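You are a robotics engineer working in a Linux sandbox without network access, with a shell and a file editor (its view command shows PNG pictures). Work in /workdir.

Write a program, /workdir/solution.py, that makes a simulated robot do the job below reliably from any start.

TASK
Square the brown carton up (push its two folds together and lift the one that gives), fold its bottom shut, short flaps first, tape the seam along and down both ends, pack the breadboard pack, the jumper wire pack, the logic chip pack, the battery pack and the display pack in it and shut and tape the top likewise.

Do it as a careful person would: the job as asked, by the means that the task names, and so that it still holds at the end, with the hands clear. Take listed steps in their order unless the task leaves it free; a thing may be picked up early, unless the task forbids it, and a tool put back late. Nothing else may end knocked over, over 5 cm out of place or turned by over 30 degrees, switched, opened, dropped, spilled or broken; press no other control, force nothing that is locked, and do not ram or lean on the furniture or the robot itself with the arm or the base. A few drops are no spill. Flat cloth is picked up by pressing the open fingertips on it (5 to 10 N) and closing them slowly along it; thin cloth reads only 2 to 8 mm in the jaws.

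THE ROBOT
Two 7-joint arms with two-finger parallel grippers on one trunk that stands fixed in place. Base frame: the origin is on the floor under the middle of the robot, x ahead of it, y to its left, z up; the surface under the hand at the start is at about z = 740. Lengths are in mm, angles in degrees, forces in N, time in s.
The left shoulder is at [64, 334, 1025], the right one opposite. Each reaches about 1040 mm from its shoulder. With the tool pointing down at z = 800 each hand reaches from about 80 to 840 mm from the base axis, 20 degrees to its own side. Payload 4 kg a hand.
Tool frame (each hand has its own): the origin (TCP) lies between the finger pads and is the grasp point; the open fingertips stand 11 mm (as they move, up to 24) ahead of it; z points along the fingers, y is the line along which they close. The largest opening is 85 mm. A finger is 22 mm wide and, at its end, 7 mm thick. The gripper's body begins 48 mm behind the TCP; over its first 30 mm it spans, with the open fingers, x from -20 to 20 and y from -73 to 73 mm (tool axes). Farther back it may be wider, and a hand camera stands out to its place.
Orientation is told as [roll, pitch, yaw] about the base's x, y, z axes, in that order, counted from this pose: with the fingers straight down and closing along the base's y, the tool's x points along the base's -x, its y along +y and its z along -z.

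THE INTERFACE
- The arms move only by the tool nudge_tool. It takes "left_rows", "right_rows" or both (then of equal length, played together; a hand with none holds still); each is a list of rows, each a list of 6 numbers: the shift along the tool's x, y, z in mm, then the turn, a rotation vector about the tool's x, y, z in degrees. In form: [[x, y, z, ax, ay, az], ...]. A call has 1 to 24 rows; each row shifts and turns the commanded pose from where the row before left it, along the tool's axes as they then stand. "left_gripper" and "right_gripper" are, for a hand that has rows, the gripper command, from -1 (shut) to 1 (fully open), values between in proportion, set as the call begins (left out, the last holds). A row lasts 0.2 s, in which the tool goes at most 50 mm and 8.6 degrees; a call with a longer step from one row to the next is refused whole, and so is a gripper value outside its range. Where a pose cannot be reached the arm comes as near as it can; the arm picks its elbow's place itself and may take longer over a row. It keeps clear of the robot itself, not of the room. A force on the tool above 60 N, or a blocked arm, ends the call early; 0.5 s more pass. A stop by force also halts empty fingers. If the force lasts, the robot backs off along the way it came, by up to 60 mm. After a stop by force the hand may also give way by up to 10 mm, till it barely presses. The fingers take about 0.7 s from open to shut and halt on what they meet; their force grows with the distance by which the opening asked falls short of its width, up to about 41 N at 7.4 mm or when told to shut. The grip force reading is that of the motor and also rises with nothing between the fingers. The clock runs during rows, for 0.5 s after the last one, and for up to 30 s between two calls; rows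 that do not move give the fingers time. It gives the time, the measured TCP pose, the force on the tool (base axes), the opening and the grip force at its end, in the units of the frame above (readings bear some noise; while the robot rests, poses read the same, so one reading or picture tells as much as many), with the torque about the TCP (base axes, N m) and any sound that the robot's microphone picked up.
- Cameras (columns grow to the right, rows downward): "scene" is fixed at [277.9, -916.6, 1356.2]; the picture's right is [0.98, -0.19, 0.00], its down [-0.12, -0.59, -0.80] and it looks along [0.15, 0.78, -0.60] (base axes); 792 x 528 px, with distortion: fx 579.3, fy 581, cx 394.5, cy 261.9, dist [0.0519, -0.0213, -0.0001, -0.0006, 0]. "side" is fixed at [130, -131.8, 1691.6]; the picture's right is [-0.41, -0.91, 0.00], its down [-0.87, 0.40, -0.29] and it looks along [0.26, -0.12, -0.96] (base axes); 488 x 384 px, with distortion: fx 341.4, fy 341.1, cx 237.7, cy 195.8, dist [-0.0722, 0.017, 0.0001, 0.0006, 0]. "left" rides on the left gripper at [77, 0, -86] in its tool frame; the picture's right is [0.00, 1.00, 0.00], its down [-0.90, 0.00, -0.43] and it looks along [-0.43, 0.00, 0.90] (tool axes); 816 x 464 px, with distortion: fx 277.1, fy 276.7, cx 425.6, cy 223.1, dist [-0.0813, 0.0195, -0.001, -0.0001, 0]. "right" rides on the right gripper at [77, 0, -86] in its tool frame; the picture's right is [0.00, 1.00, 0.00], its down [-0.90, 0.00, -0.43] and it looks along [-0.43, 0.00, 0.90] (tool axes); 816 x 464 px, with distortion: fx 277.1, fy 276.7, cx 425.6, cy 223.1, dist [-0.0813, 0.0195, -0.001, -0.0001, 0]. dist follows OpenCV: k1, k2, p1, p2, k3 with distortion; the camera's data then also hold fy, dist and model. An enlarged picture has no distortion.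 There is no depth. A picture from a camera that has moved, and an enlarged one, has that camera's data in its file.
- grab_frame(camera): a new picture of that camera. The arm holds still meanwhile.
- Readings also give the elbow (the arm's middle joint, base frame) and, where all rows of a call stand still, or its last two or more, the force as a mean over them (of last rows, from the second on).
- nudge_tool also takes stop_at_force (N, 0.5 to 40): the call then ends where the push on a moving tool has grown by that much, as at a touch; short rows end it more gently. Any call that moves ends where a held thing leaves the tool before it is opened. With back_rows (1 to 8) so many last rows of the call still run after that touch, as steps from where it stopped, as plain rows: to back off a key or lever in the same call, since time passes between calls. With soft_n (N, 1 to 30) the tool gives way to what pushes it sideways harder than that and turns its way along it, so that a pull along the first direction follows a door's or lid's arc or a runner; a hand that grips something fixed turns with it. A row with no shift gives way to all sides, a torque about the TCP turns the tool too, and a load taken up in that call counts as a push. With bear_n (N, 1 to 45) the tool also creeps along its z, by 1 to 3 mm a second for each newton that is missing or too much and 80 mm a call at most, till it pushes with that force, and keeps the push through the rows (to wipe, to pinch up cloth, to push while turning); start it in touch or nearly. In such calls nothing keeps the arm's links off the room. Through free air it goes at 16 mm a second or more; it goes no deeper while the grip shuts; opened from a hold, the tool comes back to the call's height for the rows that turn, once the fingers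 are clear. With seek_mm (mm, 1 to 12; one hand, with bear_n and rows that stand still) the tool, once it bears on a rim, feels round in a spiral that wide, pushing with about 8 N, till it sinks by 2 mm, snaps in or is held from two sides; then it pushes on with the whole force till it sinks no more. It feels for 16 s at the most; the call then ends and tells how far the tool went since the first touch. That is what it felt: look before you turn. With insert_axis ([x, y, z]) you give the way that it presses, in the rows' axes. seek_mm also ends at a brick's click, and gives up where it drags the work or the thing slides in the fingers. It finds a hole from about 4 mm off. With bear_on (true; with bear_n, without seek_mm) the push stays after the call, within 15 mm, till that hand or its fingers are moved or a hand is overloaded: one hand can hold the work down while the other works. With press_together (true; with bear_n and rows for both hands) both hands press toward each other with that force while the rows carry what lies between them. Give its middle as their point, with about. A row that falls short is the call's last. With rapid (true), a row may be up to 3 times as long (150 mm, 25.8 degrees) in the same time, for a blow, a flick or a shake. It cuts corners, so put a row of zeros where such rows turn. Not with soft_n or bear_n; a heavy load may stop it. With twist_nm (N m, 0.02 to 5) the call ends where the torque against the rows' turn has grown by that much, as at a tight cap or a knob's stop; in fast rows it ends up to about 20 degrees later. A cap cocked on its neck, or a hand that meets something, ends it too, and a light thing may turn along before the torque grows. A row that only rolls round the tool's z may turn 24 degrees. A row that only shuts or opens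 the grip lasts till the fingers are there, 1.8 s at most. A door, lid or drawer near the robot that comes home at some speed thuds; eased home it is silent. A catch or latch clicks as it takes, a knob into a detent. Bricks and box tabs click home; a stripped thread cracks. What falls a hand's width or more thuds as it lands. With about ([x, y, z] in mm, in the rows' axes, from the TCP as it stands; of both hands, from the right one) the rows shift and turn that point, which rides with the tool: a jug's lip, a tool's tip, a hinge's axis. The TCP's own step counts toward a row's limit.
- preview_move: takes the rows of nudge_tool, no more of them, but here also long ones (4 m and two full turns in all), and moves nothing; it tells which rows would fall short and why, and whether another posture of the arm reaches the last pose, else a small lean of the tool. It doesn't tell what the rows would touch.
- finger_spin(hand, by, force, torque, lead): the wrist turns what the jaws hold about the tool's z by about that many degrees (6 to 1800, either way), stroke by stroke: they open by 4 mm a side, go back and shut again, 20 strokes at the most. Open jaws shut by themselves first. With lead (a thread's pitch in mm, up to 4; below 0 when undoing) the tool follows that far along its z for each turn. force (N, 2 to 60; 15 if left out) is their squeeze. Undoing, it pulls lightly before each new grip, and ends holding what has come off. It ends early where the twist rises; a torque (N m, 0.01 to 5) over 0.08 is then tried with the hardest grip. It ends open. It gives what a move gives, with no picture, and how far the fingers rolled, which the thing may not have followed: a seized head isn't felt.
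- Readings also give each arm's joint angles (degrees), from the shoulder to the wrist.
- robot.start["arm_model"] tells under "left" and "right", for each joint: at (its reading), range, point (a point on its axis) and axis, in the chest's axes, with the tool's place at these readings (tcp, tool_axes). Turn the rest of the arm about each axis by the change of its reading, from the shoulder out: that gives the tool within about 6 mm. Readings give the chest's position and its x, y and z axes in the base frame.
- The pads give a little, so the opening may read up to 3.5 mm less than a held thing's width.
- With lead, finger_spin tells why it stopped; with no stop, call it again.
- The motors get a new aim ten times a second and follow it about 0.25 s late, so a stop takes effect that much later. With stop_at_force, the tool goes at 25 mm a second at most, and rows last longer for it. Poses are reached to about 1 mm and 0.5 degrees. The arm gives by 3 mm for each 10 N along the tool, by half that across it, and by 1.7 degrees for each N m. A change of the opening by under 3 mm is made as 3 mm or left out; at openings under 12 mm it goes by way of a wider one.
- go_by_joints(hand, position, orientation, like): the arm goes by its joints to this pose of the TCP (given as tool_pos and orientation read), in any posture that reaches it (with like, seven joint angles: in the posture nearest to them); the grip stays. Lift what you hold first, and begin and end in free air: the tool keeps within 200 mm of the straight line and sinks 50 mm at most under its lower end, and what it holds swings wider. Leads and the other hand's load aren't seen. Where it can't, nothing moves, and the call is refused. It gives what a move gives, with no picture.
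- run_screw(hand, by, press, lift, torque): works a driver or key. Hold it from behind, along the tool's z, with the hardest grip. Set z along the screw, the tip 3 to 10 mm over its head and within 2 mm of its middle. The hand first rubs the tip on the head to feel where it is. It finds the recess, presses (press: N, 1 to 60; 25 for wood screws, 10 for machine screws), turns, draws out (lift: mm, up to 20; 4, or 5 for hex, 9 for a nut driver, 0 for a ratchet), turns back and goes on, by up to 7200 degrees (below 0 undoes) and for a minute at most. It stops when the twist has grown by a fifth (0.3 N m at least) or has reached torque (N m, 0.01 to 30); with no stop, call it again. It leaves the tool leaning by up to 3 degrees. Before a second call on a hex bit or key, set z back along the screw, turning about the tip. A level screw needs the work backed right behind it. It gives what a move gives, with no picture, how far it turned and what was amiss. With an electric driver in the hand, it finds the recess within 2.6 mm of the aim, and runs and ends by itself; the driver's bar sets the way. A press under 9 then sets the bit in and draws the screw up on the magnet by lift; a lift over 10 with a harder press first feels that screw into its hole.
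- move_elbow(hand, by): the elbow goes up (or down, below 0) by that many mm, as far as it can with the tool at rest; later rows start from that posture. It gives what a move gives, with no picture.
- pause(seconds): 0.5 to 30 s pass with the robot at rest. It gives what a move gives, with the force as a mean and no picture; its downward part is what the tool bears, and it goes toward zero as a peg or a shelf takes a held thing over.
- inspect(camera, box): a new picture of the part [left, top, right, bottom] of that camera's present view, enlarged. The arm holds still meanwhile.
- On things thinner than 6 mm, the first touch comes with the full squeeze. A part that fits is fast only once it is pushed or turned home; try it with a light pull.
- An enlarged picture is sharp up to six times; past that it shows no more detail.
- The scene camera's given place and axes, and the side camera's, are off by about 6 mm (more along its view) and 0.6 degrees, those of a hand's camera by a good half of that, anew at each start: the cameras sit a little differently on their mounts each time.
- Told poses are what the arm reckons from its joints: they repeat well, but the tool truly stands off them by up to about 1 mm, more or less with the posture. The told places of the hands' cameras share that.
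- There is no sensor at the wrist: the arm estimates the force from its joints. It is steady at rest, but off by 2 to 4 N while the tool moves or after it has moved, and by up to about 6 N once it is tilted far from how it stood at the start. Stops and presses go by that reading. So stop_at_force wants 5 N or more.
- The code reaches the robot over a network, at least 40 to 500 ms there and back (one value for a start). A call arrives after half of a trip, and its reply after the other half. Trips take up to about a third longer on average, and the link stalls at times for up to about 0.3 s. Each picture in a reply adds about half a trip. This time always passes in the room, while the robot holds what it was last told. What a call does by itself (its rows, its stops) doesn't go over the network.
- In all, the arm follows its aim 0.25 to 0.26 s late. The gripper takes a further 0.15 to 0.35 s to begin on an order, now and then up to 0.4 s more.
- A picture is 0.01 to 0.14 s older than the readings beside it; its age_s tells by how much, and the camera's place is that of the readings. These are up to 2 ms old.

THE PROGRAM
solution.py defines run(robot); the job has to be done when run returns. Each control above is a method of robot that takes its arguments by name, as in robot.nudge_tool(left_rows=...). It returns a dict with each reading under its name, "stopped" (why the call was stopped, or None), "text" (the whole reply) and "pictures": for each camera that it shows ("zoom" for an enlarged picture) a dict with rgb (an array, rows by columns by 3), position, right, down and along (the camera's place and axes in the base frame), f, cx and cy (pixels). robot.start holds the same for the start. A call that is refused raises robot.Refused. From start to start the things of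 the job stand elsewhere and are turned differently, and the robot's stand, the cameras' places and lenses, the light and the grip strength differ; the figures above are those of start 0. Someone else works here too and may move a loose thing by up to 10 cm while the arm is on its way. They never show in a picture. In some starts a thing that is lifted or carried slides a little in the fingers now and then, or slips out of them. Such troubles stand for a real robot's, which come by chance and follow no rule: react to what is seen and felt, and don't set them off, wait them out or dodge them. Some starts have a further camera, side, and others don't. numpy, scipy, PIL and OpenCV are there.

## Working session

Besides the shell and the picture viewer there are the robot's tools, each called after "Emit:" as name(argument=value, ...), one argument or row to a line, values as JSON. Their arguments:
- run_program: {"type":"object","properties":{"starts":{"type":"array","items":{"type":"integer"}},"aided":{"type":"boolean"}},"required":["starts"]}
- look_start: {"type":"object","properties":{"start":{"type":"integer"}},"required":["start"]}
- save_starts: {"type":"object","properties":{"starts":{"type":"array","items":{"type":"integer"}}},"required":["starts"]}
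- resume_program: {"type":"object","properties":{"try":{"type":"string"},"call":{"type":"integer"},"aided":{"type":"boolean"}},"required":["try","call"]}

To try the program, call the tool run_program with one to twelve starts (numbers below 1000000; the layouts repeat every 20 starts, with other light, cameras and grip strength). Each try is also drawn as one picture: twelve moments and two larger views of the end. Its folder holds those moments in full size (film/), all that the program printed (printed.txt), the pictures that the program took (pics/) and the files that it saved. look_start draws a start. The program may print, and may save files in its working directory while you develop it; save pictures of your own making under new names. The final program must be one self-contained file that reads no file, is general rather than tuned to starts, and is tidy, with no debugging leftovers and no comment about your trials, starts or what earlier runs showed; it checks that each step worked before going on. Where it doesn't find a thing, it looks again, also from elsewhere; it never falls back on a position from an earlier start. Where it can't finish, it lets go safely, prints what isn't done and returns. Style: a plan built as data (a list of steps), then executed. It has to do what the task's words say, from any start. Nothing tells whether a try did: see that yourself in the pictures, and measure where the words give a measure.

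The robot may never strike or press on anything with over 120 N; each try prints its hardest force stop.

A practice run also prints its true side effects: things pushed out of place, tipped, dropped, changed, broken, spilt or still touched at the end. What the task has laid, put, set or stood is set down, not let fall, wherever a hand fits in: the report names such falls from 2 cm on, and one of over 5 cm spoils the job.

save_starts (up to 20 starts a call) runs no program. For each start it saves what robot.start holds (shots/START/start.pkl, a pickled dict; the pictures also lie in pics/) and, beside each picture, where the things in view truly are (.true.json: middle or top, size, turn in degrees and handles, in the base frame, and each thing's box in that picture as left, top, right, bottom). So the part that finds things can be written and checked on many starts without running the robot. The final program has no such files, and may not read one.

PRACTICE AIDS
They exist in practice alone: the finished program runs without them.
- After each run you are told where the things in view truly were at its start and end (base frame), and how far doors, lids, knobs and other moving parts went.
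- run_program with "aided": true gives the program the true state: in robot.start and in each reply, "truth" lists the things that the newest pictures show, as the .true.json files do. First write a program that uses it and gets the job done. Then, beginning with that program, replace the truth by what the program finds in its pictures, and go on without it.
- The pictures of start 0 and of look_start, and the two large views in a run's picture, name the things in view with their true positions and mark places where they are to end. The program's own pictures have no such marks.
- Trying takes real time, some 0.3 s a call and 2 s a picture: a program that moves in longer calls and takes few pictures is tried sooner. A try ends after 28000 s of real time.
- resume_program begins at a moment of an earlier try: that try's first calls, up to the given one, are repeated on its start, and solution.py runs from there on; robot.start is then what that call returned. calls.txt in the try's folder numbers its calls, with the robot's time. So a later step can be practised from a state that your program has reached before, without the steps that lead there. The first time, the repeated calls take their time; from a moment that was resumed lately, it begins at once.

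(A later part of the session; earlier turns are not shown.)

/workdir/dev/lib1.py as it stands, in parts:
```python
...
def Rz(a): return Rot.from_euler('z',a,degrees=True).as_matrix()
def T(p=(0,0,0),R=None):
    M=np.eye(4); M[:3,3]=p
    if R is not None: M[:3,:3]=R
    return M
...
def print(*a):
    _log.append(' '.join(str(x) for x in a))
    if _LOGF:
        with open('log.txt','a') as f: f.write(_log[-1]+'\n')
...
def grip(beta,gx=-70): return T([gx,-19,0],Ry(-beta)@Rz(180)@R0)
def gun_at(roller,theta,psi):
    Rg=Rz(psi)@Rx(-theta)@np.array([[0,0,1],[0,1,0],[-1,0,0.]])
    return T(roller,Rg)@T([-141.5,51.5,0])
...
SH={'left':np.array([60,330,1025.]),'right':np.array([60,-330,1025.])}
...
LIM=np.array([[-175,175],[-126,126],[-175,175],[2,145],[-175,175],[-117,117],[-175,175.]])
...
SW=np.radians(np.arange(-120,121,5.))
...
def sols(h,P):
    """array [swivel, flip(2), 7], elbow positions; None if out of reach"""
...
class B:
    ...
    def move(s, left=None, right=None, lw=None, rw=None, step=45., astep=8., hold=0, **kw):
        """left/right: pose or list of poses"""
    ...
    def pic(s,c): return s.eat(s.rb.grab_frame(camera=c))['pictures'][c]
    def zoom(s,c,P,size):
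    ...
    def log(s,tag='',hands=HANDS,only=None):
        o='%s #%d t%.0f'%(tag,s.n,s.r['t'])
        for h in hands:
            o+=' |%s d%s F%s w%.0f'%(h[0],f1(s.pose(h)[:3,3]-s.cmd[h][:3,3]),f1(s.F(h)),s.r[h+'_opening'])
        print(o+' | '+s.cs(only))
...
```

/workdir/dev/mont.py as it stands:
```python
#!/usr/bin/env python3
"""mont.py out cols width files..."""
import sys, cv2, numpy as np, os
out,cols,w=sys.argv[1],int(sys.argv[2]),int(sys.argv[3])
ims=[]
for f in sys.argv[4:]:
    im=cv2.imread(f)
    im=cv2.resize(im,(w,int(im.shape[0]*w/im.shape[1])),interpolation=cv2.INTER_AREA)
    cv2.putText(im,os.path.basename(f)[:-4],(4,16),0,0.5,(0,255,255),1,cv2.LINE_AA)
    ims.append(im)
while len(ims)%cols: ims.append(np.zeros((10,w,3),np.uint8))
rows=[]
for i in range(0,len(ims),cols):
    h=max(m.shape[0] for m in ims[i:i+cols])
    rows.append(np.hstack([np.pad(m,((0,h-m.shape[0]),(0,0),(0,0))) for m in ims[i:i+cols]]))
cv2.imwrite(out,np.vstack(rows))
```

```bash
cd /workdir; ls; ls dev; wc -l dev/*.py
```

```text
dev
pics
py
runs
shots
solution.py
start0
view
dry.py
e1.py
e10.py
e11.py
e12.py
e13.py
e14.py
e15.py
e16.py
e17.py
e2.py
e3.py
e4.py
e5.py
e6.py
e7.py
e8.py
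e9.py
ik3.py
kin.py
kin2.py
last.sh
lib0.py
lib1.py
mont.py
vt.py
   43 dev/dry.py
   25 dev/e1.py
   26 dev/e10.py
   35 dev/e11.py
   13 dev/e12.py
   20 dev/e13.py
   14 dev/e14.py
   31 dev/e15.py
   11 dev/e16.py
   15 dev/e17.py
   23 dev/e2.py
   24 dev/e3.py
   53 dev/e4.py
   16 dev/e5.py
   21 dev/e6.py
   14 dev/e7.py
   20 dev/e8.py
   23 dev/e9.py
   19 dev/ik3.py
   37 dev/kin.py
   41 dev/kin2.py
   39 dev/lib0.py
  213 dev/lib1.py
   16 dev/mont.py
   33 dev/vt.py
  825 total
```

```bash
cd /workdir; cat dev/lib1.py; cat dev/e16.py; cat dev/e17.py; cat dev/last.sh
```

```text
import numpy as np, cv2, pickle, json
from scipy.spatial.transform import Rotation as Rot
np.set_printoptions(precision=1, suppress=True, linewidth=170)
R0 = np.diag([-1., 1., -1.])
def rpy2R(o): return Rot.from_euler('xyz', o, degrees=True).as_matrix() @ R0
def R2rpy(R): return Rot.from_matrix(R @ R0.T).as_euler('xyz', degrees=True)
def Rx(a): return Rot.from_euler('x',a,degrees=True).as_matrix()
def Ry(a): return Rot.from_euler('y',a,degrees=True).as_matrix()
def Rz(a): return Rot.from_euler('z',a,degrees=True).as_matrix()
def T(p=(0,0,0),R=None):
    M=np.eye(4); M[:3,3]=p
    if R is not None: M[:3,:3]=R
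    return M
inv=np.linalg.inv
def tip_ahead(w):
    s=-0.087+w/114.3; return 11+57.15*(np.sqrt(1-s*s)-0.754)
def gcmd(w): return float(np.clip(w/42.5-1,-1,1))
def project(pic, P):
    P=np.atleast_2d(np.array(P,float))-pic['position']
    z=P@pic['along']; x=P@pic['right']/z; y=P@pic['down']/z
    if 'dist' in pic:
        k1,k2,p1,p2,k3=pic['dist']; r2=x*x+y*y; k=1+k1*r2+k2*r2*r2+k3*r2**3
        x,y=x*k+2*p1*x*y+p2*(r2+2*x*x), y*k+p1*(r2+2*y*y)+2*p2*x*y
    return np.stack([pic['f']*x+pic['cx'], pic.get('fy',pic['f'])*y+pic['cy']],1)
def blend(A,B,t):
    rv=Rot.from_matrix(A[:3,:3].T@B[:3,:3]).as_rotvec()
    return T(A[:3,3]+(B[:3,3]-A[:3,3])*t, A[:3,:3]@Rot.from_rotvec(rv*t).as_matrix())
def row(A,B):
    D=inv(A)@B
    return [float(v) for v in list(D[:3,3])+list(Rot.from_matrix(D[:3,:3]).as_rotvec(degrees=True))]
HANDS=('left','right')
_log=[]
def print(*a):
    _log.append(' '.join(str(x) for x in a))
    if _LOGF:
        with open('log.txt','a') as f: f.write(_log[-1]+'\n')
_LOGF=True
def grip(beta,gx=-70): return T([gx,-19,0],Ry(-beta)@Rz(180)@R0)
def gun_at(roller,theta,psi):
    Rg=Rz(psi)@Rx(-theta)@np.array([[0,0,1],[0,1,0],[-1,0,0.]])
    return T(roller,Rg)@T([-141.5,51.5,0])
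L1,L2,L3=421.,314.5,309.5
SH={'left':np.array([60,330,1025.]),'right':np.array([60,-330,1025.])}
SG={'left':np.array([-1,1,1,1,1,1,1]),'right':np.array([1,1,-1,1,-1,1,-1])}
LIM=np.array([[-175,175],[-126,126],[-175,175],[2,145],[-175,175],[-117,117],[-175,175.]])
RT={h:np.diag([-1.,-1,1]) for h in SH}
SW=np.radians(np.arange(-120,121,5.))
def wrap(a): return (a+180)%360-180
def sols(h,P):
    """array [swivel, flip(2), 7], elbow positions; None if out of reach"""
    W=P[:3,3]-L3*P[:3,2]; d=W-SH[h]; D=np.linalg.norm(d)
    c4=(D*D-L1*L1-L2*L2)/(2*L1*L2)
    if abs(c4)>1: return None
    q4=np.degrees(np.arccos(c4)); n=d/D; up=np.array([0,0,1.])-n*n[2]; up/=np.linalg.norm(up); sd=np.cross(n,up)
    a=(L1*L1-L2*L2+D*D)/(2*D); r=np.sqrt(L1*L1-a*a)
    E=a*n+r*(np.cos(SW)[:,None]*up+np.sin(SW)[:,None]*sd); u=E/L1; f=(d-E)/L2
    y=np.cross(u,f); y/=np.linalg.norm(y,axis=1,keepdims=True)
    q1=np.arctan2(u[:,1],u[:,0]); q2=np.arccos(u[:,2]); y2=np.stack([-np.sin(q1),np.cos(q1),0*q1],1)
    q3=np.arctan2(np.sum(np.cross(y2,y)*u,1),np.sum(y2*y,1))
    R4=np.stack([np.cross(y,f),y,f],2); Mx=np.transpose(R4,(0,2,1))@(P[:3,:3]@RT[h].T)
    q6=np.arccos(np.clip(Mx[:,2,2],-1,1)); q5=np.arctan2(Mx[:,1,2],Mx[:,0,2]); q7=np.arctan2(Mx[:,2,1],-Mx[:,2,0])
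    Q=np.degrees(np.stack([q1,q2,q3,0*q1+np.radians(q4),q5,q6,q7],1))
    Q2=Q.copy(); Q2[:,4]+=180; Q2[:,5]*=-1; Q2[:,6]+=180
    return wrap(np.stack([Q,Q2],1)*SG[h]),E+SH[h],W
def margin(h,P,flip=None,roll=True):
    s=sols(h,P)
    if s is None: return -99,None
    Q,E,W=s; m=np.minimum(Q-LIM[:,0],LIM[:,1]-Q)
    if not roll: m=m[:,:,:6]
    m=m.min(2); m=np.minimum(m,((E[:,2]-860)/5)[:,None])
    if flip is not None: m[:,1-flip]=-99
    i=np.unravel_index(m.argmax(),m.shape); return m[i],Q[i]
def best_path(h,poses,flip=0,q0=None):
    """joint angles for the first pose such that the following ones keep off the limits"""
    best=None
    for P in poses[::-1]:
        S=sols(h,P)
        if S is None: return -99,None
        Q,E,W=S; Q=Q[:,flip]; m=np.minimum(np.minimum(Q-LIM[:,0],LIM[:,1]-Q).min(1),(E[:,2]-860)/5)
        m=np.minimum(m,25)-np.abs(np.degrees(SW))*.08-.5*np.maximum(0,np.degrees(SW)*(1 if h=='left' else -1)-10)
        if best is not None:
            jump=np.abs(Q[:,None]-Qn[None]).max(2)
            m=np.minimum(m,np.where((jump<130)&(np.abs(SW[:,None]-SW[None])<.5),best[None],-99).max(1))
        best,Qn=m,Q
    if q0 is not None: best=best-.02*np.abs(Qn-q0).max(1)
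    i=best.argmax(); return best[i],Qn[i]
class Short(Exception): pass
class B:
    def __init__(s, robot):
        s.n=-1; s.rb=robot; s.r=robot.start; s.truth={}; s.static={}; s.eat(s.r)
        s.cmd={h:s.pose(h) for h in HANDS}
        for c in ('scene','side'):
            if c in robot.start.get('pictures',{}): s.static[c]=robot.start['pictures'][c]
    def eat(s,r):
        s.fresh=set(); s.n+=1
        for t in r.get('truth',[]) or []: s.truth[t['name']]=t; s.fresh.add(t['name'])
        if 'left_tool_pos' in r: s.r=r
        return r
    def pose(s,h): return T(s.r[h+'_tool_pos'],rpy2R(s.r[h+'_orientation']))
    def F(s,h): return np.array(s.r[h+'_wrist_force'])
    def move(s, left=None, right=None, lw=None, rw=None, step=45., astep=8., hold=0, **kw):
        """left/right: pose or list of poses"""
        P={h:(list(p) if isinstance(p,list) else [p]) for h,p in (('left',left),('right',right)) if p is not None}
        W={'left':lw,'right':rw}
        for h in HANDS:
            if W[h] is not None and h not in P: P[h]=[s.cmd[h]]
        n=max(len(p) for p in P.values())
        for h in P: P[h]=[s.cmd[h]]+P[h]+[P[h][-1]]*(n-len(P[h]))
        seq={h:[s.cmd[h]] for h in P}
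        for i in range(n):
            m=1
            for h in P:
                r=np.array(row(P[h][i],P[h][i+1])); m=max(m,int(np.ceil(max(np.linalg.norm(r[:3])/step,np.linalg.norm(r[3:])/astep)-1e-6)))
            for h in P: seq[h]+=[blend(P[h][i],P[h][i+1],(k+1)/m) for k in range(m)]
        for h in P: seq[h]+=[seq[h][-1]]*hold
        N=len(next(iter(seq.values())))-1
        a=0; first=True
        while a<N:
            b=min(N,a+24); args={}
            for h in P:
                args[h+'_rows']=[row(seq[h][k],seq[h][k+1]) for k in range(a,b)]
                if W[h] is not None and first: args[h+'_gripper']=gcmd(W[h])
            first=False
            r=s.eat(s.rb.nudge_tool(**args,**kw))
            for h in P: s.cmd[h]=seq[h][b]
            s.extra()
            if 'out of reach' in r['text']:
                for h in P: s.cmd[h]=s.pose(h)
                raise Short()
            if r['stopped'] and 'left the tool' in r['text']:
                import re
                k=min(N,a+int(re.search(r'stopped in row (\d+)',r['text']).group(1)))
                for h in P: s.cmd[h]=s.pose(h)
                return s.move(**{h:seq[h][k:] for h in P},step=max(step,30),astep=8.3,**kw)
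            if r['stopped'] or 'bear_n' in kw or 'soft_n' in kw:
                for h in P: s.cmd[h]=s.pose(h)
                if r['stopped']: break
            for h in P:
                e=np.array(row(s.cmd[h],s.pose(h)))
                if np.linalg.norm(e[:3])>20 or np.linalg.norm(e[3:])>5: print('  OFF',h,e); 
            a=b
        return s.r
    def extra(s):
        for l in s.r['text'].split('\n'):
            k=l.split(':')[0]
            if not any(k.endswith(x) for x in ('tool_pos','orientation','wrist_force','moment','opening','gripper_force','joint angles','elbow','chest position','chest axes','mean force','stops so far',"tool's z of")) and k!='t': print('  TXT',l[:260].replace("the force on the tool changed by as much as was asked; the commanded pose now lies on the row's line, as far along as the tool got",'touch'))
    def joints(s,h,P,like=None):
        a=dict(hand=h,position=[float(v) for v in P[:3,3]],orientation=[float(v) for v in R2rpy(P[:3,:3])])
        if like is not None: a['like']=[float(v) for v in like]
        s.eat(s.rb.go_by_joints(**a)); s.extra(); s.cmd[h]=s.pose(h)
    def fly(s,h,poses,flip=None):
        poses=poses if isinstance(poses,list) else [poses]
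        m,q=max((best_path(h,poses,f,np.array(s.r[h+'_joint angles'])) for f in ((0,1) if flip is None else (flip,))),key=lambda x:x[0]); print('  fly',h,'margin %.0f'%m,np.round(q)); s.joints(h,poses[0],q); s.cmd[h]=s.pose(h)
    def pause(s,t): s.eat(s.rb.pause(seconds=t)); s.extra()
    def pic(s,c): return s.eat(s.rb.grab_frame(camera=c))['pictures'][c]
    def zoom(s,c,P,size):
        if c in HANDS: pic=s.pic(c)
        else:
            if c not in s.static: s.static[c]=s.pic(c)
            pic=s.static[c]
        u,v=project(pic,P)[0]; d=np.linalg.norm(np.array(P)-pic['position']); w=size/d*pic['f']/2
        H,W=pic['rgb'].shape[:2]; hh=w*H/W
        u=np.clip(u,min(w,W/2),max(W-w,W/2)); v=np.clip(v,min(hh,H/2),max(H-hh,H/2))
        return s.eat(s.rb.inspect(camera=c, box=[int(max(0,u-w)),int(max(0,v-hh)),int(min(W,u+w)),int(min(H,v+hh))]))['pictures']['zoom']
    def log(s,tag='',hands=HANDS,only=None):
        o='%s #%d t%.0f'%(tag,s.n,s.r['t'])
        for h in hands:
            o+=' |%s d%s F%s w%.0f'%(h[0],f1(s.pose(h)[:3,3]-s.cmd[h][:3,3]),f1(s.F(h)),s.r[h+'_opening'])
        print(o+' | '+s.cs(only))
    def gun(s):
        t=s.truth.get('red tape gun') if 'red tape gun' in s.fresh else None
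        print('      gun',t and (t['centre'],t['yaw'],t['tilt'],t['handles']),[ (n,s.truth[n]) for n in s.fresh if 'tape' in n and n!='red tape gun'])
    def carton(s): print('      ',s.cs())
    def cs(s,only=None):
        o=[]
        for n in sorted(s.fresh):
            t=s.truth[n]
            if n=='brown carton': o.append('C(%d,%d,%d) y%d t%d'%(*t['centre'],t['yaw'],t['tilt']))
            elif n.startswith('brown carton') and 'now' in t:
                k=''.join(w[0] for w in n.split()[2:])
                if abs(t['now'])>=1.5 and (only is None or k in only): o.append(k+'=%d'%round(t['now']))
        return ' '.join(o)
def f1(v): return '('+','.join('%.1f'%x for x in v)+')'
def tool(tip,R,w):
    """pose whose fingertip middle is at tip, for opening w"""
    R=R@R0; return T(np.array(tip,float)-R[:,2]*tip_ahead(w),R)

def frame(b):
    t=b.truth['brown carton']; return T([t['centre'][0],t['centre'][1],740],Rz(t['yaw']+90))
def ang(b):
    for n in ('left','right'):
        if 'brown carton %s wall'%n in b.fresh: return b.truth['brown carton %s wall'%n]['now']
    return 180-b.truth['brown carton back wall']['now']
def cos(a): return np.cos(np.radians(a))
def sin(a): return np.sin(np.radians(a))
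def clampT(side,tilt,az):
    n=np.array([0,side,0.]); l=np.array([sin(az),0,cos(az)])
    z=-(n*cos(tilt)+l*sin(tilt)); x=l*cos(tilt)-n*sin(tilt)
    return np.stack([x,np.cross(z,x),z],1)
SIDE={'left':1,'right':-1}
def clamp_pose(M,side,du,tilt,az,w,v=0,h=0):
    R=clampT(side,tilt,az)
    tip=np.array([v,side*(du+11*sin(tilt)),h]); return M@T(tip-R[:,2]*tip_ahead(w),R)
def on_flap(K,hinge,out,phi,s,R,w,gap=0):
    """K box frame; hinge point; out: outward dir; R: tool rot relative to down"""
    out=np.array(out,float); up=np.array([0,0,1.]); d=up*cos(phi)-out*sin(phi); n=out*cos(phi)+up*sin(phi)
    Rt=R@R0; p=np.array(hinge)+d*s+n*(1.8+gap)
    p=p+Rt[:,0]*11*np.tanh(5*Rt[:,0]@n)+Rt[:,1]*(w/2+7)*np.tanh(5*Rt[:,1]@n)
    return K@tool(p,R,w)
def run(robot):
    b=B(robot)
    try: main(b)
    except Short: print('SHORT'); b.pic('scene')
def main(b):
    b.pic('scene'); K=T([432.5,-228,861],Rz(1)); only=('fbf','bbf'); mid=K[:3,3]+[0,-40,30]
    g=grip(31,-45)
    def G(u,z,th): return K@gun_at([0,u,z],th,180)@g
    def tapes(): print('   ',[(n,b.truth[n].get('centre'),b.truth[n].get('size')) for n in b.fresh if 'tape' in n])
    b.cmd['left']=T([0,0,-4])@b.cmd['left']
    b.move(right=G(-135,-5,28))
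    b.move(right=G(-116,-5,28),step=5); b.log('press',only=only); b.zoom('scene',mid,500); b.pic('right')
    b.move(right=G(-116,45,18),step=10); b.log('up',only=only); b.zoom('scene',mid,500)
    b.move(right=[G(-108.8-8*cos(a),47.8+8*sin(a),18-a/9) for a in (0,30,60,90)],step=5); b.log('corner',only=only)
    b.move(right=G(-40,55.8,10),step=10); b.log('along',only=only); b.zoom('scene',mid,500); b.pic('right'); b.pic('side'); tapes()
def main(b):
    b.pic('scene'); K=T([433.5,-228,861],Rz(1)); only=('fbf','bbf'); mid=K[:3,3]+[0,50,30]
    g=grip(31,-45)
    def G(u,z,th): return K@gun_at([0,u,z],th,180)@g
    b.cmd['right']=G(-40,55.8,10)
    b.move(right=G(10,55.8,10),step=10); b.log('along',only=only)
    b.move(left=[T([0,5,25])@b.cmd['left'],T([0,150,100])@b.cmd['left'],T([30,330,100])@b.cmd['left']],step=30); b.log('left off',only=only)
    b.move(right=G(100,55.8,10),step=10); b.log('along',only=only); b.zoom('scene',mid,450)
    b.move(right=G(135,60,10),step=10); b.log('air',only=only)
    b.move(right=G(165,60,10),step=10); b.log('air',only=only); b.zoom('scene',mid,450)
    for th in (25,40,55,70):
        b.move(right=G(165,62,th),step=25,astep=5); b.log('th%d'%th,only=only)
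        if th in (40,70): b.zoom('scene',mid,450)
    b.move(right=G(200,100,60),step=15); b.log('away',only=only); b.zoom('scene',mid,450)
    b.move(right=G(200,170,30),step=15); b.log('away',only=only); b.zoom('scene',mid,450)
#!/bin/bash
# last.sh [cols width npics]: print log of newest run and montage its pictures
rm -f /workdir/view/a.png; d=${D:-$(ls -d /workdir/runs/* | tail -1)}; echo $d; cut -c1-${CW:-190} $d/log.txt | tail -${N:-60}; tail -5 $d/printed.txt
cd $d/pics; f=$(ls *.png | grep -v '^000' | grep -E "${G:-.}" | tail -${3:-6}); [ -n "$f" ] && /workdir/dev/mont.py /workdir/view/a.png ${1:-3} ${2:-500} $f
```

```bash
cd /workdir; ls runs | tail -5; d=$(ls -d runs/* | tail -1); cat $d/log.txt | cut -c1-400; tail -4 $d/calls.txt | cut -c1-600; cat dev/dry.py; cat dev/e15.py
```

```text
022_start17
023_start17
024_start17
025_start17
026_start17
  TXT heard: rip
along #2 t303 |l d(0.0,0.0,0.0) F(0.5,1.7,10.9) w50 |r d(-1.1,0.7,2.7) F(0.2,-0.8,2.2) w22 | C(357,-226,861) y-89 t90 bbf=90 fbf=90
  TXT stopped in row 3 (left hand): the held thing left the tool; the commanded pose is now the measured one
left off #4 t308 |l d(-0.5,-0.2,0.4) F(0.1,-1.7,-0.6) w49 |r d(-0.8,1.1,2.5) F(1.6,0.9,-6.5) w22 | C(356,-227,861) y-89 t90 bbf=90 fbf=90
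  TXT right hand out of reach, approached as far as the arm can: row 3 (row 3: joint 3, 4 at its end (1 is at the shoulder); short by 9.0 mm and 0.0 degrees)
SHORT
130 305.0 s nudge_tool
131 308.4 s nudge_tool
132 310.0 s nudge_tool
133 310.4 s grab_frame
"""dry.py: run solution.py on an ideal robot, tracking joint margins"""
import sys,pickle,runpy,os,builtins
import lib1
from lib1 import *
print=builtins.print
class Dry:
    class Refused(Exception): pass
    def __init__(s,start,truth=()):
        s.start=pickle.load(open('/workdir/shots/%d/start.pkl'%start,'rb')); s.t=0; s.truth=list(truth)
        s.P={h:T(s.start[h+'_tool_pos'],rpy2R(s.start[h+'_orientation'])) for h in HANDS}
        s.q={h:np.array(s.start[h+'_joint angles']) for h in HANDS}; s.w={h:85. for h in HANDS}; s.low={h:99 for h in HANDS}; s.n=0
    def rep(s):
        r=dict(t=s.t,text='',stopped=None,truth=s.truth,pictures={}); s.n+=1
        for h in HANDS:
            r.update({h+'_tool_pos':s.P[h][:3,3].copy(),h+'_orientation':R2rpy(s.P[h][:3,:3]),h+'_wrist_force':[0,0,0],h+'_opening':s.w[h],h+'_joint angles':s.q[h],h+'_gripper_force':0})
        return r
    def track(s,h,far=False):
        S=sols(h,s.P[h])
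        if S is None: print('  call',s.n,h,'UNREACHABLE',s.P[h][:3,3]); return -99
        Q=S[0].reshape(-1,7); Q=s.q[h]+wrap(Q-s.q[h]); m=np.minimum(Q-LIM[:,0],LIM[:,1]-Q).min(1)
        d=np.linalg.norm(Q-s.q[h],axis=1); i=(d-(0 if far else 1.2)*np.minimum(m,20)).argmin(); s.q[h]=Q[i]; return m[i]
    def nudge_tool(s,**a):
        for h in HANDS:
            lo=99
            for r in a.get(h+'_rows',[]):
                s.P[h]=s.P[h]@T(r[:3],Rot.from_rotvec(r[3:],degrees=True).as_matrix()); m=s.track(h)
                if m<lo: lo,q=m,s.q[h]
            if lo<6: print('  call',s.n,h,'margin %.0f'%lo,np.round(q))
            if h+'_gripper' in a: s.w[h]=42.5*(a[h+'_gripper']+1)
        s.t+=.8+.2*len(a.get('left_rows',a.get('right_rows'))); return s.rep()
    def go_by_joints(s,hand,position,orientation,like=None):
        s.P[hand]=T(position,rpy2R(orientation)); old=s.q[hand]
        if like is not None: s.q[hand]=np.array(like)
        s.track(hand,True); s.t+=1+np.abs(old-s.q[hand]).max()/30; return s.rep()
    def pause(s,seconds): s.t+=seconds; return s.rep()
    def grab_frame(s,camera): r=s.rep(); r['pictures']={camera:s.start['pictures'].get(camera)}; return r
    def inspect(s,camera,box): r=s.rep(); r['pictures']={'zoom':s.start['pictures'].get(camera)}; return r
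if __name__=='__main__':
    os.makedirs('/tmp/dry',exist_ok=True); os.chdir('/tmp/dry'); open('log.txt','w')
    import json,glob
    st=int(sys.argv[1]); tr=[t for f in glob.glob('/workdir/shots/%d/pics/*.true.json'%st) for t in json.load(open(f))['things']]
    rb=Dry(st,tr); runpy.run_path('/workdir/solution.py')['run'](rb); print('t',rb.t,'calls',rb.n)
    print(''.join(l for l in open('log.txt') if 'fly' in l and 'margin' in l))
def main(b):
    b.pic('scene'); K=T([441.3,-228.5,861],Rz(1)); only=('lbf','rbf','lw','fbf','bbf','ftf','btf'); mid=K[:3,3]+[0,0,60]
    b.move(left=T([0,30,130])@b.cmd['left'],right=T([0,-30,130])@b.cmd['right'],lw=60,rw=85)
    def A(dz,dx=0): return K@tool([58+dx,0,42+dz],Ry(-3)@Rz(180),85)
    def N(phi,gap=0):
        lean=np.interp(phi,[30,80],[22,35]); R=Ry(-lean); e=np.array([-76.5+75*sin(phi)-1.8*cos(phi),-20,46+75*cos(phi)+1.8*sin(phi)])
        slope=min(lean,90-phi); heel=e-16*np.array([cos(slope),0,sin(slope)])
        return K@tool(heel+11*R[:,0]+[0,0,gap],R,60)
    def Fa(phi,gap=0,s=60): return on_flap(K,[76.5,-20,46],[1,0,0],phi,s,Ry(10)@Rz(180),60,gap)
    wh=50
    def H(phi,gap=0,u=72):
        R=Rx(-30)@Rz(-90); s=48
        return K@tool([-76.5+s*sin(phi)+wh/2+3.5,u,47.8+s*cos(phi)+5.5+gap],R,wh)
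    b.fly('left',[N(0,60),N(0),N(90),H(50,30),H(90)]); b.move(left=N(0,10))
    b.fly('right',[A(130,-10),A(0),Fa(0,20),Fa(90)])
    b.move(right=[A(45,-3),A(30)]); b.move(right=A(0),step=12); b.log('bridge',only=only)
    b.move(left=N(0,-5),step=8); b.log('n0',only=only); b.move(left=[N(a,-6) for a in (10,20)],step=6); b.log('n20',only=only); b.zoom('scene',mid,500)
    b.move(left=[N(35,-4),N(50,-3)],step=8); b.log('n50',only=only); b.move(left=[N(65,-2),N(80,-1)],step=8); b.log('n80',only=only); b.zoom('scene',mid,500)
    b.move(right=[A(60,-3),A(110,0)],rw=60); b.move(left=N(90,-6),step=8); b.log('n90',only=only)
    b.move(right=[T([0,0,45])@Fa(0,18),Fa(0,18),Fa(0,3)])
    b.move(right=[Fa(a) for a in (0,10,20)],step=8); b.log('f20',only=only)
    b.move(right=[Fa(a) for a in (35,50,65,80)]+[Fa(90,-6)],step=10); b.log('f90',only=only); b.zoom('scene',mid,500)
    b.move(left=[N(a) for a in (75,60,45)]+[N(45,35),H(50,45)],step=25,lw=wh); b.log('re',only=only)
    b.move(left=[H(50,5),H(60),H(75),H(90,-8)],step=12); b.log('hold',only=only)
    b.move(right=[Fa(90,10),Fa(90,150)],step=30); b.log('held',only=only)
    b.zoom('scene',mid,500); b.pic('left'); b.pic('right')
    G=T([404,-518,769],Rz(5))
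    g=grip(30,-45)
    b.move(rw=50); b.fly('right',[T([0,0,250])@G@g,G@g,T([0,0,250])@G@g,gun_at(K[:3,3]+[0,-120,0],10,180)@grip(34,-46),gun_at(K[:3,3]+[0,100,60],10,180)@grip(34,-46)])
    b.move(right=G@g@T([0,0,-70])); b.move(right=G@g,step=20); b.move(rw=0,hold=5); b.log('grip',['right'])
    b.move(right=[T([0,0,30])@G@g,T([0,0,250])@G@g],step=30); b.pic('scene'); b.gun(); b.log('lifted')
```

```bash
cd /workdir; ls runs/025_start17/pics runs/025_start17 | head -40; ls view
```

```text
runs/025_start17:
calls.txt
film
film.png
log.txt
pics
printed.txt
solution.py

runs/025_start17/pics:
157_scene.json
157_scene.png
160_scene.json
160_scene.png
161_zoom.json
161_zoom.png
162_right.json
162_right.png
164_zoom.json
164_zoom.png
167_zoom.json
167_zoom.png
168_right.json
168_right.png
169_side.json
169_side.png
all_left.png
all_right.png
all_scene.png
all_side.png
```

```bash
cd /workdir; cat > /tmp/m.py <<'E'
from lib1 import *
import builtins; print=builtins.print
K=T([433.5,-228,861],Rz(1)); g=grip(31,-45)
def G(u,z,th): return K@gun_at([0,u,z],th,180)@g
for u,z,th in [(-40,56,10),(10,56,10),(35,56,10),(35,56,0),(100,56,10),(100,56,0),(165,60,10),(165,60,25),(165,60,40),(165,60,55),(165,60,70),(165,20,10),(122,20,-55),(122,-10,-55),(122,-10,-35)]:
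    P=G(u,z,th); S=sols('right',P); Q=S[0][:,0]; m=np.minimum(Q-LIM[:,0],LIM[:,1]-Q).min(1)
    print((u,z,th),'W',S[2],'D %.0f'%np.linalg.norm(S[2]-SH['right']),'ok swivel',[int(np.degrees(SW[i])) for i in range(len(SW)) if m[i]>2][::3], Q[m.argmax()])
E
./py /tmp/m.py
```

```text
(-40, 56, 10) W [ 170.6 -364.7 1252. ] D 255 ok swivel [-90, -75, -59, -45, -29, -14, 20, 35, 50, 65, 80, 95, 110] [ 50.4  53.5 145.6 142.9 -82.4 110.3 -83.6]
(10, 56, 10) W [ 169.7 -314.7 1252. ] D 253 ok swivel [] [ 57.5  62.4 153.4 143.3 -82.8 113.5 -94.4]
(35, 56, 10) W [ 169.2 -289.7 1252. ] D 255 ok swivel [-119, -105, -90, -75, -59, -45, -29, -14, 20, 35, 50, 65, 80, 95] [  65.6   64.9  154.1  142.8  -84.3  108.1 -101.4]
(35, 56, 0) W [ 168.2 -230.1 1262.9] D 280 ok swivel [-119, -105, -90, -75, -59, -45, -29, -5, 14, 29, 45, 59, 75] [  86.8   68.4  150.6  138.4  -84.2   85.  -111.1]
(100, 56, 10) W [ 168.1 -224.7 1252. ] D 273 ok swivel [-119, -105, -90, -75, -59, -45, -29, -5, 14, 29, 45, 59, 75] [  87.8   69.7  149.3  139.7  -87.6   88.4 -120. ]
(100, 56, 0) W [ 167.1 -165.1 1262.9] D 309 ok swivel [-119, -105, -90, -75, -59, -45, -29, -10, 10, 25, 40, 55] [  99.1   73.9  145.   133.1  -83.2   75.1 -128.6]
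(165, 60, 10) W [ 167.  -159.7 1256. ] D 306 ok swivel [-119, -105, -90, -75, -59, -45, -29, -10, 10, 25, 40, 55, 70] [  99.7   75.   143.9  133.5  -87.5   78.2 -137.3]
(165, 60, 25) W [ 168.4 -243.3 1220.8] D 240 ok swivel [] [  81.5   70.5  147.9  145.6  -93.8   99.9 -124.7]
(165, 60, 40) W [ 169.7 -314.9 1165.1] D 179 ok swivel [] [  53.    64.5  139.8  157.3  -90.   126.  -105.1]
(165, 60, 55) W [ 170.6 -369.6 1092.8] D 136 ok swivel [] [ 17.6  59.8  99.2 166.7 -80.7 135.3 -65.5]
(165, 60, 70) W [ 171.2 -403.8 1008.8] D 134 ok swivel [] [ -9.2  76.6  51.4 167.  -80.5 137.8 -30.8]
(165, 20, 10) W [ 167.  -159.7 1216. ] D 277 ok swivel [-119, -105, -90, -75, -59, -45, -29, -14, 5, 20, 35, 50, 65] [  99.1   79.2  140.3  138.8  -92.7   78.  -134.9]
(122, 20, -55) W [ 161.5  154.  1106. ] D 501 ok swivel [-119, -90, -75, -59, -45, -29, -14, 0, 14, 29] [110.4  55.8  57.5  95.4  34.9  56.3 124.4]
(122, -10, -55) W [ 161.5  154.  1076. ] D 497 ok swivel [-119, -85, -70, -55, -40, -25, -10, 5, 20, 35] [111.5  61.2  60.4  96.3  29.5  52.3 125.5]
(122, -10, -35) W [ 163.1   61.1 1153. ] D 424 ok swivel [-119, -105, -80, -65, -50, -35, -20, -5, 10, 25, 40] [121.4  60.2  84.5 111.3   3.4  32.6 140.8]
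```

View /workdir/runs/025_start17/pics/167_zoom.png

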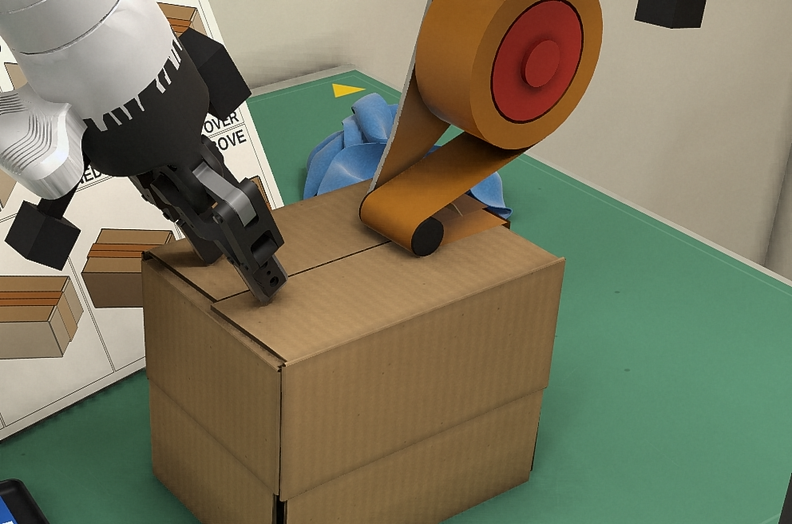

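```bash
cd /workdir; cat > dev/e18.py <<'E'
def main(b):
    b.pic('scene'); K=T([433.5,-228,861],Rz(1)); only=('fbf','bbf'); mid=K[:3,3]+[0,90,30]
    g=grip(31,-45)
    def G(u,z,th): return K@gun_at([0,u,z],th,180)@g
    b.cmd['right']=G(-40,55.8,10); print(b.r['right_joint angles'])
    b.move(right=[G(-25,55.8,-3),G(10,55.8,-5)],step=15,astep=4); b.log('along',only=only); print(b.r['right_joint angles'])
    b.move(left=[T([0,5,25])@b.cmd['left'],T([0,150,100])@b.cmd['left'],T([30,500,100])@b.cmd['left']],step=40); b.log('left off',only=only)
    b.move(right=G(100,55.8,-5),step=10); b.log('along',only=only); print(b.r['right_joint angles'])
    b.zoom('scene',[700,-150,850],450)
    b.move(right=G(135,60,-5),step=10); b.log('air',only=only)
    b.move(right=G(165,60,-5),step=10); b.log('air',only=only); b.zoom('scene',mid,400)
    for z in (40,20,0,-20):
        b.move(right=G(165,z,-5),step=10); b.log('z%d'%z,only=only)
        b.zoom('scene',mid,400)
    b.move(right=G(220,-20,-5),step=15); b.log('away',only=only); b.zoom('scene',mid,450)
    b.move(right=G(220,120,-5),step=25); b.log('away',only=only); b.zoom('scene',mid,450)
E
cat dev/lib1.py dev/e18.py > solution.py
```

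```text
(no output)
```

Emit:
resume_program(
  try="025_start17",
  call=127,
  aided=true,
)

```text
start 17: the program ran to its end; ended at 330 s after 22 calls; force stops 0; side effects: tape gun is still touched; picture: runs/027_start17/film.png
truly, at the start (base frame, mm): brown carton middle [382.0, -163.0, 742.0], turned -77.0 degrees; breadboard pack middle [479.0, 35.0, 753.0], turned 83.0 degrees; brown carton inside top [344.0, -172.0, 818.0], turned -77.0 degrees; jumper wire pack middle [499.0, 118.0, 758.0], turned 83.0 degrees; logic chip pack middle [365.0, 47.0, 756.0], turned 83.0 degrees; battery pack middle [397.0, 128.0, 757.0], turned 83.0 degrees; display pack middle [306.0, 138.0, 755.0], turned 83.0 degrees; brown carton back wall middle [417.0, -309.0, 751.0], turned to 178.0 degrees (shut 90.0, open 0.0); brown carton back top flap middle [498.0, -289.0, 751.0], turned to 0.0 degrees (shut 90.0, open 0.0); brown carton back bottom flap middle [335.0, -328.0, 751.0], turned to 0.0 degrees (shut 90.0, open 0.0); red tape gun middle [405.0, -512.0, 769.0], turned 7.0 degrees; brown carton front top flap middle [464.0, -144.0, 742.0], turned to 0.0 degrees (shut 90.0, open 0.0); black goods tray middle [405.0, 84.0, 746.0], turned 83.0 degrees; brown carton left wall middle [375.0, -134.0, 748.0], turned to 2.0 degrees (shut 90.0, open 0.0); brown carton left top flap middle [453.0, -115.0, 748.0], turned to 0.0 degrees (shut 90.0, open 0.0); brown carton front bottom flap middle [301.0, -182.0, 742.0], turned to 0.0 degrees (shut 90.0, open 0.0)
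truly, at the end (base frame, mm): brown carton middle [357.0, -243.0, 861.0], turned -88.0 degrees; breadboard pack middle [484.0, 16.0, 753.0], turned 83.0 degrees; brown carton inside top [434.0, -240.0, 901.0], turned -88.0 degrees; jumper wire pack middle [504.0, 99.0, 758.0], turned 83.0 degrees; logic chip pack middle [374.0, 10.0, 756.0], turned 83.0 degrees; battery pack middle [402.0, 109.0, 757.0], turned 83.0 degrees; display pack middle [312.0, 120.0, 755.0], turned 83.0 degrees; red tape gun middle [427.0, -43.0, 1130.0], turned -90.0 degrees; brown resistor module middle [528.0, 343.0, 767.0], turned -90.0 degrees; transistor module middle [528.0, 388.0, 767.0], turned -90.0 degrees; orange resistor module middle [528.0, 298.0, 767.0], turned -90.0 degrees; link module middle [579.0, 343.0, 767.0], turned -90.0 degrees; orange resistor module middle [579.0, 388.0, 767.0], turned -90.0 degrees; link module middle [579.0, 298.0, 767.0], turned -90.0 degrees; orange resistor module middle [630.0, 343.0, 767.0], turned -90.0 degrees; link module middle [630.0, 388.0, 767.0], turned -90.0 degrees
truly, parts that move: brown carton back wall turns from 90 (shut) to 0 (open) degrees: 178 at the start, 92.3 to 178 on the way, 92.3 at the end; brown carton back top flap turns from 90 (shut) to 0 (open) degrees: 0 at the start, 0 to 0.7 on the way, 0.4 at the end; brown carton back bottom flap turns from 90 (shut) to 0 (open) degrees: 0 at the start, 0 to 90.3 on the way, 90.3 at the end; brown carton front top flap turns from 90 (shut) to 0 (open) degrees: 0 at the start, 0 to 0 on the way, 0 at the end; brown carton left wall turns from 90 (shut) to 0 (open) degrees: 2 at the start, 2 to 87.7 on the way, 87.7 at the end; brown carton left top flap turns from 90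 (shut) to 0 (open) degrees: 0 at the start, 0 to 0 on the way, -0 at the end; brown carton front bottom flap turns from 90 (shut) to 0 (open) degrees: 0 at the start, 0 to 90.3 on the way, 90.3 at the end; brown carton left bottom flap turns from 90 (shut) to 0 (open) degrees: 90 at the start, 90 to 90 on the way, 90 at the end
```

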